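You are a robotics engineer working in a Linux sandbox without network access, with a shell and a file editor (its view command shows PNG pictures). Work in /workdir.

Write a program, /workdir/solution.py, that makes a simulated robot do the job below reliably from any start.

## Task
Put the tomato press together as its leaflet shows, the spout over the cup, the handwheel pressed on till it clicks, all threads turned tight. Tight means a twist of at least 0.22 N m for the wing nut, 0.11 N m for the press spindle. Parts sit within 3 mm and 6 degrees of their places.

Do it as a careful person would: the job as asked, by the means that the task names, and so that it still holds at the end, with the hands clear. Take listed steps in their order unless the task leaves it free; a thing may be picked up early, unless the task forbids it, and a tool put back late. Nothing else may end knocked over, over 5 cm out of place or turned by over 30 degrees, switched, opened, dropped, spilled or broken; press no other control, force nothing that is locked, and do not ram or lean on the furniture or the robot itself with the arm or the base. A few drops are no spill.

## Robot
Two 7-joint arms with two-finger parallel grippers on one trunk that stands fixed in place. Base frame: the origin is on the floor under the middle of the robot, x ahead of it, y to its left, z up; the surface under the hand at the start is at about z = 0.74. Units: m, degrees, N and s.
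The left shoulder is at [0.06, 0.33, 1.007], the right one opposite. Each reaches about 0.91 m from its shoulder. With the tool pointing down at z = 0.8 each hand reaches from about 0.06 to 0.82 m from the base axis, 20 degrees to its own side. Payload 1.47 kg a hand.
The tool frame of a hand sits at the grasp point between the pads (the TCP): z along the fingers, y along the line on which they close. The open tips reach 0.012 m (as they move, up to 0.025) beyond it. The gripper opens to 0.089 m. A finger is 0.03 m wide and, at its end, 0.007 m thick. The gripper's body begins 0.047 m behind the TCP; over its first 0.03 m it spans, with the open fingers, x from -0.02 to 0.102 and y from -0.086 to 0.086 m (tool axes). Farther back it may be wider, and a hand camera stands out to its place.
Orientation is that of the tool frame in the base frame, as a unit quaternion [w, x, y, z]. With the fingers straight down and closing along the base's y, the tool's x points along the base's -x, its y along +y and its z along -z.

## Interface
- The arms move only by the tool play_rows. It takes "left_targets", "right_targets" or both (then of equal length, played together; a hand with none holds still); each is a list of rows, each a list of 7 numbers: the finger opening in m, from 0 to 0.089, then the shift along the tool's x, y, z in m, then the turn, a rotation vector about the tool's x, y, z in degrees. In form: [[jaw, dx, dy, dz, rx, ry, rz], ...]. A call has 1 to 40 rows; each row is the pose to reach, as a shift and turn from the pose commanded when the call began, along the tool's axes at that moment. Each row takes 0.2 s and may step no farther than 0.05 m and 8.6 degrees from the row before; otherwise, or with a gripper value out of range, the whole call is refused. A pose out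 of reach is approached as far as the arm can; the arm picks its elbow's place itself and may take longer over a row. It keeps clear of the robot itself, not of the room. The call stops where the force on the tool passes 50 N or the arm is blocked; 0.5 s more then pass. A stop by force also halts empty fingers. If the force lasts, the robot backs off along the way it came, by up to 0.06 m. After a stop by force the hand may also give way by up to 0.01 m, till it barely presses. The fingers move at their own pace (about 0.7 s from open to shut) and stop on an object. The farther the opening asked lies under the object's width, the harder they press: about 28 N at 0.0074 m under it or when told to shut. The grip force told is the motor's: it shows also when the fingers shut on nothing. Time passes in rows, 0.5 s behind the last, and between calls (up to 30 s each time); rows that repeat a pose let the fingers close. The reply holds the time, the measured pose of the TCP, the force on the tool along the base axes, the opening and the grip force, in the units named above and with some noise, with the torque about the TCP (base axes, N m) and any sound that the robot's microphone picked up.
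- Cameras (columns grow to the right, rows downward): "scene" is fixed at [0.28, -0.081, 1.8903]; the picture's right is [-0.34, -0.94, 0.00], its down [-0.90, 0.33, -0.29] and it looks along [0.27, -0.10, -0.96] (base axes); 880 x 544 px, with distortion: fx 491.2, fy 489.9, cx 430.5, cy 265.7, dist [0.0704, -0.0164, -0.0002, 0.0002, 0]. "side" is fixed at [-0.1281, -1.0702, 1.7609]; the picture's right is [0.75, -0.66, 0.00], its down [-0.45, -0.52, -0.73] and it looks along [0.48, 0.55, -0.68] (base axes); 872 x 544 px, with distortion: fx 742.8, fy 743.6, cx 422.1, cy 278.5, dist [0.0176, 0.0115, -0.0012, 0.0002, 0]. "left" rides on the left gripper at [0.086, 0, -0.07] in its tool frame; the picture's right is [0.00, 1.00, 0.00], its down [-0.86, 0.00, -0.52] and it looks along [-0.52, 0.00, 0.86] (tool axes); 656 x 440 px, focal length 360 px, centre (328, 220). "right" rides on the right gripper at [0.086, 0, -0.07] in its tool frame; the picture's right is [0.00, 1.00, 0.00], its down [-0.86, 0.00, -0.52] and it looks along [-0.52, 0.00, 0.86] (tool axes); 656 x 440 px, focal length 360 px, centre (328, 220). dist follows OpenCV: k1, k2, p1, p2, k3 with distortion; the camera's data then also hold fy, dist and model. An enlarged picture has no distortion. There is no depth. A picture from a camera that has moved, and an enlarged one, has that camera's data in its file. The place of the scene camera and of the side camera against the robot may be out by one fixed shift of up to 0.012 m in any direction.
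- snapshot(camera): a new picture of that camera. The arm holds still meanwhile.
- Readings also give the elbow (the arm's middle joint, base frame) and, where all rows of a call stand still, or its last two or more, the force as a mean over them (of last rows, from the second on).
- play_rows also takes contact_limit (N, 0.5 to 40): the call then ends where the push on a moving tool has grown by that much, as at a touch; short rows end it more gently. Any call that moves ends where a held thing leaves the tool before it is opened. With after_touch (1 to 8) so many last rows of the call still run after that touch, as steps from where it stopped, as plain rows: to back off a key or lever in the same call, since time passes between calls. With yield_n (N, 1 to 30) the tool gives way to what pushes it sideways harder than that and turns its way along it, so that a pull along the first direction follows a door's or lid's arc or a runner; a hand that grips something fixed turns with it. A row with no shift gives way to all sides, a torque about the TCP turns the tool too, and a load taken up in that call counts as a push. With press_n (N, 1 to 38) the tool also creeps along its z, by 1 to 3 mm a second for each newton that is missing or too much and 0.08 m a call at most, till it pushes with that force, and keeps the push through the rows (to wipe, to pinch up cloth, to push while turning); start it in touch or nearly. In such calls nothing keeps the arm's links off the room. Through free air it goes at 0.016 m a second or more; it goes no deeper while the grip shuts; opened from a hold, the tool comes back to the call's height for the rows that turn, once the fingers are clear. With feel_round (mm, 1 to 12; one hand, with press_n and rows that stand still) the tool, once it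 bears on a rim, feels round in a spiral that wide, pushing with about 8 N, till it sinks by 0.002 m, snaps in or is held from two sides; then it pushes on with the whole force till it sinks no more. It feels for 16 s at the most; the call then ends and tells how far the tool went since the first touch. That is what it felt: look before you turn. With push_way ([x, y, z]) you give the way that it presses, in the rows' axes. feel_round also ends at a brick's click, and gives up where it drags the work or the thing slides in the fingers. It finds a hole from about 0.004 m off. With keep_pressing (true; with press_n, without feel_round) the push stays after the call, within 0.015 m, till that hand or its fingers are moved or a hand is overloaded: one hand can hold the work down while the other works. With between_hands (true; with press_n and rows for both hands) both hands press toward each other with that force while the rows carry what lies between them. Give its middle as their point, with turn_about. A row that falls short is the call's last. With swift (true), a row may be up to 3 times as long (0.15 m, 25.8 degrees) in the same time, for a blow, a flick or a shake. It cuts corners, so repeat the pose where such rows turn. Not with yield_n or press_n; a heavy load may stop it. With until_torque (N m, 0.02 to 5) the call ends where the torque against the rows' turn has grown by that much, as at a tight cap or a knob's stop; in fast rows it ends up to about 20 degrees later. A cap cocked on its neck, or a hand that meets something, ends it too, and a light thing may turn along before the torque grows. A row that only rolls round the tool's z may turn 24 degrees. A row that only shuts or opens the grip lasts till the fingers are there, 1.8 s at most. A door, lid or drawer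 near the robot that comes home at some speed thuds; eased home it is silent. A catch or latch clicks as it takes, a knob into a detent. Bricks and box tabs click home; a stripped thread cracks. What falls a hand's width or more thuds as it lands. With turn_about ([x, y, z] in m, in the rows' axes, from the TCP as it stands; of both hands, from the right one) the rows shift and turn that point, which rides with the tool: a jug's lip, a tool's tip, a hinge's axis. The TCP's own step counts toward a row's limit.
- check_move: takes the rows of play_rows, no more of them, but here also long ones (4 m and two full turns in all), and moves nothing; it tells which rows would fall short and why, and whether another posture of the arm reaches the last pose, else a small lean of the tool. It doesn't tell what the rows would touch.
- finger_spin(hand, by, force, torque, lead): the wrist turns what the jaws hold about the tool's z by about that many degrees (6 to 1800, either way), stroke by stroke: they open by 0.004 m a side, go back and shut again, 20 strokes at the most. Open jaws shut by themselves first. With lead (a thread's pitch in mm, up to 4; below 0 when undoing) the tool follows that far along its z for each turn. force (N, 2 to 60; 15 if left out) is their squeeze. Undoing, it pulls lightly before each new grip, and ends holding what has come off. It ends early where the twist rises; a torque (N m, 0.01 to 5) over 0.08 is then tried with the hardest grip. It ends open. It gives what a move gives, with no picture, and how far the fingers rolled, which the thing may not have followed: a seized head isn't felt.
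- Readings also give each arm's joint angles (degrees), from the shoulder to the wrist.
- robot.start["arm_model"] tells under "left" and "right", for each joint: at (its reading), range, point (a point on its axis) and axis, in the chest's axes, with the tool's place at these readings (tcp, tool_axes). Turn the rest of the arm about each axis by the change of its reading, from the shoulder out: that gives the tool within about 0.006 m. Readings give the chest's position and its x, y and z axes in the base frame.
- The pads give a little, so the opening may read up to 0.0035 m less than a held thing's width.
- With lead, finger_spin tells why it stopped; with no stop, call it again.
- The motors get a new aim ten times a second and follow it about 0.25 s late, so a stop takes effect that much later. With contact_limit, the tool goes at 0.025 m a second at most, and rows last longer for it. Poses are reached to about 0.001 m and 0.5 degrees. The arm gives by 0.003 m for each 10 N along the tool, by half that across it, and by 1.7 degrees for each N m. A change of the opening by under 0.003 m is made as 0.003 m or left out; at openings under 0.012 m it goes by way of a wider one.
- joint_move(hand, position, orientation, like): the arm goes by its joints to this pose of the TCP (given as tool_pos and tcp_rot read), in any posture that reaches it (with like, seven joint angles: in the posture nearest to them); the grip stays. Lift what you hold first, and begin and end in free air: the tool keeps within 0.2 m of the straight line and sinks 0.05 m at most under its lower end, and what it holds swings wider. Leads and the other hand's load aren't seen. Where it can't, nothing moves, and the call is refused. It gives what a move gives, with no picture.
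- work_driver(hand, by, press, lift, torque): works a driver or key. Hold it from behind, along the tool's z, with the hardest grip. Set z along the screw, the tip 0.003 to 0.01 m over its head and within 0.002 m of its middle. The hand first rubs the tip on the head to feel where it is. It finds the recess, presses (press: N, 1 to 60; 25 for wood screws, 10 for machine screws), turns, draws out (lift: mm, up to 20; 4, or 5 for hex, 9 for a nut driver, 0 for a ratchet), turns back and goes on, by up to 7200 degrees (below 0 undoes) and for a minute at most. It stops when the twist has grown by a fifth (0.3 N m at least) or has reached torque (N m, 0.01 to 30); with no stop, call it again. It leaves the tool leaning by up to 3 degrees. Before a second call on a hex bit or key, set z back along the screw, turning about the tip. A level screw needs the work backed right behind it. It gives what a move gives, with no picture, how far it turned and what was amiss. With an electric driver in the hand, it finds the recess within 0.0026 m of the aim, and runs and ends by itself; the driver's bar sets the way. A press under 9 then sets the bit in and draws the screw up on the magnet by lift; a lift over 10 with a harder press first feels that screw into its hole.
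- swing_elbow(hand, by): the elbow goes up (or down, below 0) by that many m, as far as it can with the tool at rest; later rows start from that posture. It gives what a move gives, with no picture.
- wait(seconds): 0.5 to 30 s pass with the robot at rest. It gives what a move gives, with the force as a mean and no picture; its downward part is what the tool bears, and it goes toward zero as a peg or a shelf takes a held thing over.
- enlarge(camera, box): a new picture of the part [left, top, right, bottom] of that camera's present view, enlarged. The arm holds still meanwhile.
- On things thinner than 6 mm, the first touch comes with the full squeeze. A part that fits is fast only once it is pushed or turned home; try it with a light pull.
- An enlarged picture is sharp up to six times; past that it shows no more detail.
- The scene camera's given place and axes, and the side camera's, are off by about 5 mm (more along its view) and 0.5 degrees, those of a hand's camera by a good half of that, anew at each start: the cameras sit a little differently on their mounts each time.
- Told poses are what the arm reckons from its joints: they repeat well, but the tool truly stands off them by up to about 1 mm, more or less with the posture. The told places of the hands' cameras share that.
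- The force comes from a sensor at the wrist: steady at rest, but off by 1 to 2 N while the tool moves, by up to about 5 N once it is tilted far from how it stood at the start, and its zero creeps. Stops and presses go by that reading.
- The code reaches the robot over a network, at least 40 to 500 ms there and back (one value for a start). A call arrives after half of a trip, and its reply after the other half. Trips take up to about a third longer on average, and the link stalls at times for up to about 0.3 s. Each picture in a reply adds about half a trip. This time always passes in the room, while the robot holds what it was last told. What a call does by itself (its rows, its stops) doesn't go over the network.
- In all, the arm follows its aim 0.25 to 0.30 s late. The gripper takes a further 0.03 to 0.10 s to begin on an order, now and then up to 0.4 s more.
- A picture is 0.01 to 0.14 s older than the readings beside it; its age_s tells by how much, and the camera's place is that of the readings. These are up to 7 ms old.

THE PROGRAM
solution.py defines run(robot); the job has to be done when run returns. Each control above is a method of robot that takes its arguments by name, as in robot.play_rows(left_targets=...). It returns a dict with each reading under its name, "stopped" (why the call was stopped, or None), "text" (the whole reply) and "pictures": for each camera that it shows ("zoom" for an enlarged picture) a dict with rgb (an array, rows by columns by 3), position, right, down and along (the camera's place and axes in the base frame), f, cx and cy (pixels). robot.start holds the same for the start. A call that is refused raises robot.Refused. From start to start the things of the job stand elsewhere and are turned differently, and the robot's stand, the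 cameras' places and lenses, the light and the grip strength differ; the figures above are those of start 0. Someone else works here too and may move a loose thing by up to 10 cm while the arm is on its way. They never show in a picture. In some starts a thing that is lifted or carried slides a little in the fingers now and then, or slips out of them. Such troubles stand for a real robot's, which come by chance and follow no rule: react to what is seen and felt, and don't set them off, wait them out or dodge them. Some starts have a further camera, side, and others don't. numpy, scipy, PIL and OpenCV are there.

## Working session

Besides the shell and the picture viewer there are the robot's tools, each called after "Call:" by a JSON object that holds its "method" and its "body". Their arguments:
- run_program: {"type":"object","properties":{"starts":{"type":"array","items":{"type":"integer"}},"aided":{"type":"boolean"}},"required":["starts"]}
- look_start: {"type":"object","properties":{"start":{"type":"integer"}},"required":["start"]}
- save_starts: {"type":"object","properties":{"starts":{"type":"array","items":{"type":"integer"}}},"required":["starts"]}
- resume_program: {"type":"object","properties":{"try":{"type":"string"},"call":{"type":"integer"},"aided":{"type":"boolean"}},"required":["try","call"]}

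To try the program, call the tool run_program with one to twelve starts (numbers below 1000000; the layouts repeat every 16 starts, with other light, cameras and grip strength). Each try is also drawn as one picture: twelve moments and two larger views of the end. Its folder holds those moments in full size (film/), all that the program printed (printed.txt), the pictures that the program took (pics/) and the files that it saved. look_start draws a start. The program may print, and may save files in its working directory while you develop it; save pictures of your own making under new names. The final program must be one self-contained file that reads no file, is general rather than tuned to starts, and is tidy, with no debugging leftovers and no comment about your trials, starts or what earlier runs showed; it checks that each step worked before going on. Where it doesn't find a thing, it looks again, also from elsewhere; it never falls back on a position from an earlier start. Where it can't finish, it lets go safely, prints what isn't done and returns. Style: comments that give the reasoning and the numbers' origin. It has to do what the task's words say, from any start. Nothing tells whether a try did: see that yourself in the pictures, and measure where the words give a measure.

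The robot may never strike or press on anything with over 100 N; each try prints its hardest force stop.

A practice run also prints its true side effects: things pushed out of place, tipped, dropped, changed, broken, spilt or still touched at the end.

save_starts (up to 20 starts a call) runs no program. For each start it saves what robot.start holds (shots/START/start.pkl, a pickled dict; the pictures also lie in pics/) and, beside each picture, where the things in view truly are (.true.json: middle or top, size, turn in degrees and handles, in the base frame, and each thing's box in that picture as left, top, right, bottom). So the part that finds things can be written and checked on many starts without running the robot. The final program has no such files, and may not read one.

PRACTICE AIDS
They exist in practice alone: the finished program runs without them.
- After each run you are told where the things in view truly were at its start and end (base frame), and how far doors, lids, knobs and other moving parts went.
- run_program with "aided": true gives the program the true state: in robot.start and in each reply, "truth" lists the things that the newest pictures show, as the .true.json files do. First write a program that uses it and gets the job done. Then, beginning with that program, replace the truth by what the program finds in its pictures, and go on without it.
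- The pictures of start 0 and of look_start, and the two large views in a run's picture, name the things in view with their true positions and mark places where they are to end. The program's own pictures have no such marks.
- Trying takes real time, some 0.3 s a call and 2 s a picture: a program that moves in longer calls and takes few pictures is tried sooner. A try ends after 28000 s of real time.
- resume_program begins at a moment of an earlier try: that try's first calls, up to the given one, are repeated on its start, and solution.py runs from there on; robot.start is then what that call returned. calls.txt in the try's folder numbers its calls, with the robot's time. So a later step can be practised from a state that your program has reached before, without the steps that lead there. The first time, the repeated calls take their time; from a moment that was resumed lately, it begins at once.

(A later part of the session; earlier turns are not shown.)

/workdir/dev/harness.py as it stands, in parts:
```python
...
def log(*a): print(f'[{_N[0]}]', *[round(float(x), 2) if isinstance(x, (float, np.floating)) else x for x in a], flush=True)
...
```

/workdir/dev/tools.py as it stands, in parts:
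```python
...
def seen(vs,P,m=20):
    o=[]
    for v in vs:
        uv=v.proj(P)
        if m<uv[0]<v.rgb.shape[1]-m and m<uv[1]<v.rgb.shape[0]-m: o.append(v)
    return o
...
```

```bash
cd /workdir
cat > dev/sum.sh <<'EOF'
#!/bin/bash
for d in /workdir/runs/$1_start*; do echo "== ${d##*_}"; grep -E 'TROUBLE|HEARD|Giving|END|EXC|Error|left the tool|put together' $d/log.txt | sed 's/stopped in row/SR/; s/  */ /g' | cut -c1-130; awk '/held slide/{if ($4>2.5||$4<-2.5) printf "slide%s%s ", $1,$4} / rub /{r++} /seen.*moved/{s=$0; sub(/.*by \[/,"",s); split(s,a," "); if (a[1]^2+a[2]^2>25) printf "moved%s%s(%.0f) ", $1,$3,sqrt(a[1]^2+a[2]^2)} /tight True/{printf "tight(%s) ", $5} END{print "rubs",r+0}' $d/log.txt; done
EOF
chmod +x dev/sum.sh; dev/sum.sh 025
```

```text
== start64
[898] HEARD snap
The press is put together.
[903] END real 2003.64 cpu 60.13
tight(-26) tight(-24) tight(-1) rubs 3
== start66
[387] TROUBLE the fingers met something on their way to the crossbeam
[457] TROUBLE the fingers met something on their way to the crossbeam
[527] TROUBLE the fingers met something on their way to the crossbeam
[597] TROUBLE the fingers met something on their way to the crossbeam
[667] TROUBLE the fingers met something on their way to the crossbeam
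Giving up: 5 tries have failed. Not done: crossbeam, washer, washer, wing nut, wing nut, spindle, handwheel.
[671] END real 1122.03 cpu 91.18
rubs 1
== start68
[911] HEARD snap
The press is put together.
[916] END real 2038.54 cpu 59.43
tight(-28) tight(-27) tight(-2) rubs 5
== start69
[203] HEARD thud
[203] SR 11 (left hand): the held thing left the tool; the commanded pose of 22 at [ -6. 364. 280.]
[203] TROUBLE the part slipped out of the left hand
[932] HEARD snap
The press is put together.
[938] END real 2067.48 cpu 59.59
moved[212]tray(60) slide[234]7.3 moved[254]basket(58) slide[276]7.5 tight(-27) tight(-25) tight(10) rubs 1
== start70
[144] SR 4 (right hand): the held thing left the tool; the commanded pose of 17 at [-239. 214. 175.]
[144] TROUBLE the part slipped out of the right hand
[915] HEARD snap
The press is put together.
[921] END real 2190.3 cpu 60.95
moved[153]sieve(29) slide[409]2.8 slide[553]4.8 tight(-25) tight(-26) tight(6) rubs 5
== start72
[751] TROUBLE the spindle has slid too far in the fingers to be carried
[916] HEARD snap
The press is put together.
[921] END real 2087.21 cpu 58.54
tight(-28) tight(-27) slide[751]3.7 slide[758]3.5 tight(-2) rubs 3
== start73
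[868] HEARD snap
The press is put together.
[874] END real 2023.33 cpu 58.12
tight(-26) tight(-26) tight(-5) rubs 0
== start74
[895] HEARD snap
The press is put together.
[901] END real 2233.53 cpu 57.76
slide[122]7.9 slide[279]5.6 moved[405]crossbeam(14) tight(-50) tight(-27) tight(-68) rubs 2
== start76
[323] TROUBLE the pad stops 5 mm over its seat
[382] TROUBLE the pad stops 4 mm over its seat
[441] TROUBLE the pad stops 5 mm over its seat
[501] TROUBLE the pad stops 5 mm over its seat
[560] TROUBLE the pad stops 5 mm over its seat
Giving up: 5 tries have failed. Not done: pad, tube, tube, crossbeam, washer, washer, wing nut, wing nut, spindle, handwheel.
[572] END real 1233.96 cpu 54.05
rubs 30
== start77
[877] HEARD snap
The press is put together.
[883] END real 1870.3 cpu 56.89
tight(-28) tight(-23) tight(-0) rubs 3
```

```bash
cd /workdir; ls; wc -l src/*.py; cat dev/build.sh
```

```text
dev
pics
runs
shots
solution.py
src
start0
tab.py
tab.txt
   91 src/a_math.py
   96 src/b_arm.py
  204 src/c_vision.py
  181 src/d_parts.py
  188 src/e_plan.py
  260 src/f_hand.py
  248 src/g_find.py
  424 src/h_job.py
 1692 total
#!/bin/bash
# usage: build.sh [resume_state|-] [last_step] [experiment file]
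cd /workdir; R=${1:--}; [ "$R" = - ] && R=None || R="'/workdir/runs/$R'"
{ cat src/[a-h]_*.py; echo "RESUME = $R; LAST = ${2:-99}"; cat dev/harness.py; [ -n "$3" ] && cat $3; } > solution.py; python3 -c "import solution"
```

```bash
cd /workdir; cat src/h_job.py
```

```text
# ---------------------------------------------------------------------------------------------
# The job.
# ---------------------------------------------------------------------------------------------
@dataclass
class Thread:
    pitch: float
    torque: float    # the twist aimed for in N m: twice what counts as tight, since the reading chatters
    hold: float      # the finger tips' height over the part's origin while they turn it,
    width: float     # what they hold there,
    gap: float       # and the opening that clears the part on the way back


@dataclass
class Step:
    kind: Kind
    place: tuple      # where the part's origin comes to rest when it is lowered
    entry: float      # how far over that place it first meets what takes it
    push: float       # the force that counts as a touch: more would turn the part in an off-centre grip
    drop: float = 0   # it is let go this much higher, where the fingers would otherwise touch down first
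    thread: Thread = None


# The leaflet's order. Heights follow from the parts' sizes, stacked on the pedestal or the base plate.
STEPS = (
    Step(CUP, (RING_X, 0, 12), 4, 3), Step(SIEVE, (RING_X, 0, 56), 14, 3, 8),
    Step(PAN, (0, 0, 80), ROD_TOP - 80, 2), Step(TRAY, (0, 0, 84), 4, 2), Step(BASKET, (0, 0, 88), 13, 2),
    Step(PLATE, (0, 0, 88), 71, 4), Step(PAD, (0, 0, 164), 7, 6),
    *(Step(TUBE, (0, y, 84), ROD_TOP - 84, 6) for y in (ROD_Y, -ROD_Y)),
    Step(BEAM, (0, 0, 188), ROD_TOP - 188, 4),
    *(Step(WASHER, (0, y, 204), ROD_TOP - 204, 3, 5.5) for y in (ROD_Y, -ROD_Y)),
    *(Step(NUT, (0, y, 213.5), 1, 4, thread=Thread(1.5, 0.44, 13.2, 4, 52)) for y in (ROD_Y, -ROD_Y)),
    Step(SPINDLE, (0, 0, 202.5), 2, 4, thread=Thread(4, 0.22, 45.5, 30, 40)), Step(WHEEL, (0, 0, 239.7), 12, 3))
THREAD_TURNS = 5                        # from where nut or spindle takes to where it seats: 7.5 and 20 mm
RUBS = (1.0, 1.0, 1.6, 1.6, 2.4, 3.2)   # radii of the circles that search for a hole; parts have about 1 mm of play
TRIES = 5                               # for each step
MOST_SLIDE = 20                         # a part that slides farther drops out of the deepest grip


def about_pads(hand, motion):
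    """A motion about the middle of the pads' grip, 8 mm behind the tips, in the tool frame."""
    centre = upright(z=tip_length(hand.opening) - 8)
    return centre @ motion @ inv(centre)


def fit_held(view, kind, tool, held):
    """The pose of a held part in the tool frame as this picture shows it, and how far it has slid down.

    The pads fix it sideways, better than a picture can; only a thin wall lets it sag that way.
    Changes within the picture's error, 2 mm or 2 degrees, are ignored."""
    fits, found = [], np.zeros(6)

    def held_for(x):
        return about_pads(view.hand, pose(x[:3] - (start + x[3]) * tool[2, :3], (x[4], x[5], 0))) @ held

    def frame_for(x):
        found[:] = x
        return tool @ held_for(x)

    for start in range(0, MOST_SLIDE + 1, 4):
        _, share = fit([view], kind.all_edges, frame_for, (0.6, 0.5, 0.6, 3, 4 if view.opening < 10 else 0.1, 4),
                       (3, 2, 1.2, 0.7, 0.4))
        slide = start + found[3]
        changed = abs(slide) > 2 or norm(found[4:]) > 2
        fits.append((share - 0.1 * (abs(slide) > 2), held_for(found * (1, 0, 1, 1, 1, 1)) if changed else held, slide))
        log(f'     start {start} share {share:.2f} slide {slide:.1f} x {found.round(1)}')  #DBG
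    return max(fits, key=lambda entry: entry[0])[1:]


class Job(Bench):
    def __init__(self, robot):
        super().__init__(robot)
        self.troubles = (Trouble, robot.Refused)
        self.in_hand = None   # the move under way and its part
        self.gripped = None   # that part's pose in the tool frame when it was taken,
        self.held = None      # and as last seen
        self.attempt = 0      # how many tries of the present step have failed

    def take(self, move, part):
        """Grip and lift a part that has just been measured. Tells whether it still was there."""
        hand, grip, kind = move.hand, move.grip, part.kind
        part.pose = move.start
        hand.set_jaws(grip.gap)
        hand.travel(raised(part.pose @ grip.tool, LIFT), self.obstacles(), feel=True)
        hand.go(hand.pose, hold=1)
        # A last look from just above, where the camera's own errors count least.
        view = hand.close_up(apply(part.pose, kind.edges[:, :3]), 5)
        frame, share = fit_resting([view], kind, part.pose, (2, 1.2, 0.7, 0.4))
        log(f'  low look share {share:.2f} shift {(frame - part.pose)[:3, 3].round(1)}')  #DBG
        shot(view, kind, frame, 'low')  #DBG
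        if share < 0.25 or norm((frame - part.pose)[:3, 3]) > 3:
            hand.go(hand.within_reach(raised(hand.pose, LIFT), 2), pace=15)   # the jaws may open wide only up here
            return False
        part.pose, tool = frame, frame @ grip.tool
        tool = meddle(self, move, part, tool)  #DBG
        hand.mind_elbow(tool, self.obstacles())
        hand.settle(raised(tool, LIFT))
        if hand.move(raised(tool, 2), pace=3, contact_limit=4):
            raise Trouble(f'the fingers met something on their way to the {kind.name}')
        hand.settle(tool)
        miss = (inv(tool) @ hand.pose)[:3, 3] * (1, 0, 1)   # along y the jaws draw the part to their middle
        hand.set_jaws(grip.width - 8)                       # 7.4 mm under the width gives the full squeeze
        log(f'  gripped {hand.opening:.1f} (want {grip.width}) miss {miss.round(1)} force {hand.force.round(1)}')  #DBG
        if not hand.holds(grip.width):
            raise Trouble(f'the jaws closed to {hand.opening:.0f} mm on the {kind.name}')
        # The pads also set the part square to themselves.
        self.held = pose(-miss) @ inv(grip.tool)
        self.held = about_pads(hand, pose(turn=(np.degrees(np.arcsin(self.held[1, 2])) * np.sign(self.held[2, 2]), 0, 0))) @ self.held
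        self.gripped, self.in_hand = self.held, (move, part)
        hand.load = placed_balls(self.held, outline_balls(kind))
        if not move.drag:
            hand.go(raised(tool, LIFT), pace=5)
            if self.measure_held(hand, part) > 3 + self.attempt:
                raise Trouble(f'the {kind.name} has slid too far in the fingers to be carried')
        return True

    def measure_held(self, hand, part):
        """See whether the part has slid or swung in the fingers, and tell by how much it has slid."""
        kind = part.kind
        hand.go(hand.pose, hold=1)
        if not hand.holds(self.in_hand[0].grip.width):
            raise Trouble(f'the {kind.name} is no longer in the fingers')
        points = apply(hand.pose @ self.held, kind.all_edges[:, :3])
        view = hand.close_up(np.vstack([points, points - MOST_SLIDE * UP]), 5)
        note('held', kind=kind.name, held=self.gripped, pose=hand.pose, opening=hand.opening)  #DBG
        self.held, slide = fit_held(view, kind, hand.pose, self.gripped)
        log(f'  held slide {slide:.1f} width {hand.opening:.1f} F {hand.force.round(1)}')  #DBG
        shot(view, kind, hand.pose @ self.held, 'held')  #DBG
        hand.load = placed_balls(self.held, outline_balls(kind))
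        part.pose = hand.pose @ self.held
        return slide

    def carry(self, hand, part, goal):
        """Bring the part to `goal`. As far as the arm reaches, it first stops higher, in case the part has slid."""
        tool = goal @ inv(self.held)
        rise = next((rise for rise in (15, 10, 5) if hand.reach_left(raised(tool, rise)) > 2), 0)
        hand.travel(raised(tool, rise), self.obstacles(part))
        self.measure_held(hand, part)

    def height_over(self, hand, goal):
        return (hand.pose @ self.held - goal)[2, 3]

    def let_go(self, hand, part):
        part.pose = hand.pose @ self.held
        hand.load, self.in_hand, self.held = hand.load[:0], None, None
        hand.set_jaws(hand.opening + RELEASE)
        hand.go(hand.within_reach(raised(hand.pose, LIFT), 2), pace=8)

    def set_down(self, hand, part, spot):
        self.carry(hand, part, raised(spot, LIFT - 15))
        hand.settle(raised(spot, LIFT - 15) @ inv(self.held), within=0.6)
        hand.move(raised(spot, -4) @ inv(self.held), pace=1.5, contact_limit=2)
        log(f'  set down at {self.height_over(hand, spot):.1f}')  #DBG
        self.let_go(hand, part)
        part.pose = spot

    def insert(self, hand, part, step, goal):
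        """Lower the held part onto its mate and down to its seat.

        It may land on a rim, or on the ledge where a rod's thread ends. Then it is rubbed round in
        growing circles under a light push till it sinks, and the aim gives way to the side force."""
        self.carry(hand, part, raised(goal, step.entry + 10))
        hand.mind_elbow(goal @ inv(self.held), self.obstacles(part))
        aim, rubs, last = goal, 0, np.inf
        hand.settle(raised(aim, step.entry + 3) @ inv(self.held))
        free = hand.force
        for _ in range(20):
            heights = [self.height_over(hand, goal)]
            while heights[-1] > (step.drop or -3):
                # The arm stops 0.3 s late, so rows are short wherever a touch is to be expected.
                heights.append(heights[-1] - (4 if step.drop + 12 < heights[-1] < step.entry - 17 else 1.2))
            stopped = hand.move(*(raised(aim, height) @ inv(self.held) for height in heights), contact_limit=step.push)
            height = self.height_over(hand, goal)
            log(f'  down -> {(hand.pose @ self.held - goal)[:3, 3].round(1)} entry {step.entry:.1f} F {(hand.force - free).round(1)} {stopped and stopped[:70]}')  #DBG
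            # Before any rubbing, a picture tells whether it only seems high because it has slid in the fingers.
            if height > step.drop + 2.2 and last == np.inf:
                self.measure_held(hand, part)
                height = self.height_over(hand, goal)
            if height < step.drop + 2.2:
                return
            rubs = rubs + 1 if height > last - 1.5 else 0
            if rubs == len(RUBS):
                break
            last, radius = min(last, height), RUBS[rubs]
            # The arm gives 0.6 mm for each newton. The turn lets either end of a part with two holes find its rod.
            pressed = raised(aim, height - 0.6 * step.push)
            circle = [shifted(pressed, radius * direction(a)) @ upright(yaw=np.degrees(radius / ROD_Y) * direction(a / 1.5)[1])
                      for a in range(0, 765, 45)]
            stopped = hand.move(*(frame @ inv(self.held) for frame in (pressed, *circle, pressed)), hold=2, contact_limit=15)
            side = (hand.force - free) * (1, 1, 0)
            aim = shifted(aim, (hand.pose @ self.held - aim)[:3, 3] * (1, 1, 0) * (norm(side) > 1.5) + side / 8)
            log(f'  rub {radius} -> {(hand.pose @ self.held - goal)[:3, 3].round(1)} F {(hand.force - free).round(1)} aim {(aim - goal)[:2, 3].round(1)} {stopped and stopped[:70]}')  #DBG
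        hand.move(raised(aim, step.entry + 10) @ inv(self.held), pace=4)
        raise Trouble(f'the {part.kind.name} stops {height:.0f} mm over its seat')

    def turning_range(self, hand, part, goal):
        """How far the held part can be turned either way about its axis at `goal`, to 60 degrees."""
        obstacles, limits = self.obstacles(part), []
        for way in (1, -1):
            for angle in range(0, 61, 5):
                tool = goal @ upright(yaw=way * (angle + 5)) @ inv(self.held)
                joints = hand.posture(tool) if hand.reach_left(raised(tool, 12)) > 3 else None
                if joints is None or abs(hand.twist(tool)) > 150 or obstacles.clearance(hand.arm_balls(joints)) < 10 \
                        or obstacles.clearance(placed_balls(tool, gripper_balls(OPEN // 2, tip_length(OPEN // 2)))) < 2:
                    break
            limits.append(way * angle)
        return limits

    def start_thread(self, hand, part, step, goal):
        """Set a threaded part on and give it its first turn in the grip that it came in. Returns its pose."""
        first, last = self.turning_range(hand, part, goal)
        log(f'  turning range {first} {last}')  #DBG
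        for _ in range(3):
            self.insert(hand, part, step, goal @ upright(yaw=first))
            start = hand.pose @ self.held
            hand.move(*(start @ upright(yaw=-angle) @ inv(self.held) for angle in range(0, first - last + 1, 5)), hold=2,
                      **hand.pushing(step.push))
            height = self.height_over(hand, goal)
            log(f'  turned {(hand.pose @ self.held - goal)[:3, 3].round(1)} F {hand.force} T {hand.torque}')  #DBG
            hand.rest(4, **hand.pushing(step.push, UP))
            log(f'  pulled {(hand.pose @ self.held - goal)[:3, 3].round(1)} F {hand.force} T {hand.torque}')  #DBG
            if self.height_over(hand, goal) < height + 2:   # a light pull does not lift it: the thread has taken
                return raised(goal, step.thread.pitch * (last - first) / 360) @ upright(yaw=last)
        raise Trouble(f'the thread of the {part.kind.name} does not take')

    def screw_home(self, part, step):
        """Run a started thread down in half turns, with the fingers along its axis, and tighten it."""
        thread, hand = step.thread, self.nearer_hand(part)
        if not self.sits(hand, part, part.pose):
            raise Trouble(f'the {part.kind.name} is not on its thread')

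        def tool(above=0.0):
            return hand.over((*step.place[:2], part.pose[2, 3] + thread.hold + above), thread.width, roll)

        def turn_left():
            return 360 * (THREAD_TURNS + (part.pose[2, 3] - step.place[2]) / thread.pitch)

        # Strokes end a quarter turn past the middle of the wrist's range, which leaves room to tighten.
        roll = (hand.bearing(part.middle) - yaw_of(part.pose) + 90) % 180 - 90 if part.kind.repeat else -90
        hand.jaws = thread.gap
        hand.travel(tool(25), self.obstacles())
        log(f'  screw {hand.side} lean {180 - lean_of(tool()):.1f} roll {roll:.0f}')  #DBG
        tight = False
        while not tight and turn_left() > -400:
            hand.settle(tool(), pace=5, within=0.6)
            start, zero = hand.pose, hand.torque[2]
            hand.set_jaws(thread.width - 8)
            if not hand.holds(thread.width):
                raise Trouble(f'the jaws closed to {hand.opening:.0f} mm on the {part.kind.name}')
            # A free thread takes 0.04 N m. The stop comes 0.3 s late, so the stroke that may meet the seat is slow.
            stopped = hand.roll(90 - roll, 22.5 if turn_left() > 250 else 8, until_torque=0.1, **hand.pushing(3))
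            log(f'  stroke left {turn_left():.0f} z {start[2, 3]:.1f} -> {hand.pose[2, 3]:.1f} w {hand.opening:.1f} F {hand.force} T {hand.torque} {stopped and stopped[:60]}')  #DBG
            tight = stopped and hand.tighten(zero + thread.torque)
            stroke = (yaw_of(inv(start) @ hand.pose) + 30) % 360 - 30
            part.pose = part.pose @ upright(z=-thread.pitch * stroke / 360, yaw=-stroke)
            hand.set_jaws(thread.gap)
            if not tight:
                back = 180 * round((roll + stroke) / 180 + 0.1)   # wings look the same after half a turn
                hand.roll(-back)
                roll += stroke - back
        hand.go(hand.within_reach(raised(hand.pose, 25)), pace=8)
        log(f'  tight {tight} left {turn_left():.0f}')  #DBG
        if not tight or turn_left() > 300:
            raise Trouble(f'the {part.kind.name} ' + ('binds before it seats' if tight else 'does not come tight'))

    def press_home(self, part):
        """Press on the handwheel's hub with the shut fingers, harder and harder till it snaps on."""
        hand, top = self.nearer_hand(part), apply(part.pose, WHEEL_TOP * UP)

        def snapped():
            return any(word in each.heard for each in self.hands for word in ('snap', 'click'))

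        hand.jaws = 0.0
        hand.travel(hand.over(top + 15 * UP, 0), self.obstacles())
        hand.settle(hand.over(top + 4 * UP, 0), within=0.6)
        if not hand.move(hand.over(top - 4 * UP, 0), pace=1.2, contact_limit=3):
            raise Trouble('the fingers do not feel the handwheel')
        log(f'  press {hand.side} lean {180 - lean_of(hand.pose):.1f} at {hand.pose[:3, 3]}')  #DBG
        for force in (15, 25, 32, 38):
            hand.rest(10, **hand.pushing(force))
            log(f'  pressed {hand.pose[:3, 3]} F {hand.force} {hand.heard}')  #DBG
            if snapped():
                break
        # press_n ends at 38 N. Plain rows add about 1 N for each mm, and the robot stops them at 50 N.
        for _ in range(8):
            if snapped() or norm(hand.force) > 46 or hand.move(raised(hand.pose, -1.5), hold=2):
                break
            log(f'  pressed more {hand.pose[:3, 3]} F {hand.force} {hand.heard}')  #DBG
        hand.rest(10, **hand.pushing(1))   # eases off; the arm's aim lies far under the wheel by now
        hand.go(hand.over(top + 25 * UP, 0), pace=8)
        if not snapped():
            raise Trouble('the handwheel has not clicked')

    def nearer_hand(self, part):
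        hand = min(self.hands, key=lambda each: norm(part.middle - each.shoulder))
        self.make_room_for(hand)
        return hand

    def fetch(self, part, plan):
        """Take a part the way that `plan()` says, planning anew whenever the part turns out to have moved."""
        move = plan()
        for _ in range(4):
            if move is None:
                raise Trouble(f'neither hand finds a way to take the {part.kind.name}')
            log(f' plan {part.kind.name} {move.hand.side} cost {move.cost:.1f} tilt {180 - lean_of(move.start @ move.grip.tool):.0f}/{180 - lean_of(move.goal @ move.grip.tool):.0f} at {move.grip.tool[:3, 3].round()} goal {move.goal[:3, 3].round()}')  #DBG
            self.make_room_for(move.hand)
            part.pose = move.start
            turn = move.start @ move.grip.tool
            if lean_of(turn @ CAMERA_MOUNT) < 145:   # in this grip the camera would look too flat to search with
                turn = tool_turn(heading(turn[:3, 1]) + 90, 15)
            if not self.look_again(move.hand, part, turn):
                raise Trouble(f'the {part.kind.name} is not where it was')
            change = inv(move.start) @ part.pose
            if norm(change[:3, 3]) < 4 and norm(turn_vector(change)) < 10:
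                move.start = part.pose
                if self.take(move, part):
                    return move
            move = plan()
        raise Trouble(f'the {part.kind.name} does not stay where it was seen')

    def stage(self, part, goals, hover):
        """Put a part where it can be mounted from, unless it lies well already."""
        others = self.others(part)
        if plan_move(self.hands, part, goals, hover, others):
            return
        move = self.fetch(part, lambda: part.kind is BEAM and plan_drag(self.hands, part, goals, hover, others)
                          or plan_stopover(self.hands, part, goals, hover, others))
        if move.drag:
            # The gripped end rides 3 mm up, so that the fingers stay off the table.
            path = [raised(frame, 3) @ move.grip.tool for frame in trailing(move, *move.drag)]
            move.hand.go(raised(move.hand.pose, 3), *path, pace=8)
            self.let_go(move.hand, part)
            part.pose = move.goal
        else:
            self.set_down(move.hand, part, move.goal)

    def mount(self, step):
        """Fetch a part and put it in its place; a thread is only started. Returns the part."""
        kind, goal = step.kind, upright(*step.place)
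        for hand in self.hands:
            hand.heard = ''
        part = Part(kind, goal)
        if self.lacks(kind) and self.sits(self.nearer_hand(part), part, goal, 0.5):
            self.parts.append(part)   # it slipped out of the fingers right into its place
            return part
        loose = [part for part in self.parts if part.kind is kind and not part.mounted]
        if not loose:
            raise Trouble(f'the {kind.name} is nowhere to be seen')
        goals = [raised(goal, step.drop) @ upright(yaw=yaw) for yaw in (range(0, 180, 15) if kind is NUT else (0,))]
        hover = step.entry - step.drop + 10
        part = min(loose, key=lambda part: abs(part.middle[1] - step.place[1]))
        self.stage(part, goals, hover)
        move = self.fetch(part, lambda: plan_move(self.hands, part, goals, hover, self.others(part)))
        goal = raised(move.goal, -step.drop)
        if step.thread:
            goal = self.start_thread(move.hand, part, step, goal)
        else:
            self.insert(move.hand, part, step, goal)
        self.let_go(move.hand, part)
        if not self.sits(move.hand, part, goal):
            raise Trouble(f'the {kind.name} is not seen in its place')
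        return part

    def recover(self):
        """After trouble: free the hands, and see where things are now."""
        for hand in self.hands:
            hand.rest(2)
            if not len(hand.load):
                hand.set_jaws(hand.opening + RELEASE)
                hand.move(hand.within_reach(raised(hand.pose, LIFT), 2), pace=8)
        if self.in_hand:
            move, part = self.in_hand
            if move.hand.holds(move.grip.width) and not move.drag:
                self.set_down(move.hand, part, move.start)
            else:
                self.let_go(move.hand, part)
                part.pose = shifted(move.start, (part.pose - move.start)[:3, 3] * (1, 1, 0))
            if self.look_again(move.hand, part, tool_turn(move.hand.bearing(part.middle), 20)):
                return
        if self.parts:
            self.take_stock()

    def persist(self, action, *arguments):
        """Do something, and after any trouble tidy up and try again."""
        for self.attempt in range(TRIES):
            try:
                if self.attempt:
                    self.recover()
                return action(*arguments)
            except self.troubles as trouble:
                log('TROUBLE', trouble); save(self, f't{_N[0]}')  #DBG
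                print(f'Trouble: {trouble}.')
        raise Trouble(f'{TRIES} tries have failed')

    def do(self, step):
        part = self.persist(self.mount, step)
        if step.thread:
            self.persist(self.screw_home, part, step)
        if step.kind is WHEEL:
            self.persist(self.press_home, part)

    def withdraw(self):
        """Put down what may still be in a hand, and take both hands away."""
        if self.in_hand:
            move, part = self.in_hand
            with contextlib.suppress(*self.troubles):
                self.set_down(move.hand, part, move.start)
        for hand in self.hands:
            with contextlib.suppress(*self.troubles):
                hand.set_jaws(hand.opening + RELEASE)
                self.park(hand)


def run(robot):
    job, left = Job(robot), list(STEPS)
    try:
        job.persist(job.get_bearings)
        while left:
            save(job, len(STEPS) - len(left))  #DBG
            job.do(left[0])
            left.pop(0)
        print('The press is put together.')
    except Trouble as trouble:
        print(f'Giving up: {trouble}. Not done: {", ".join(step.kind.name for step in left)}.')
    job.withdraw()
```

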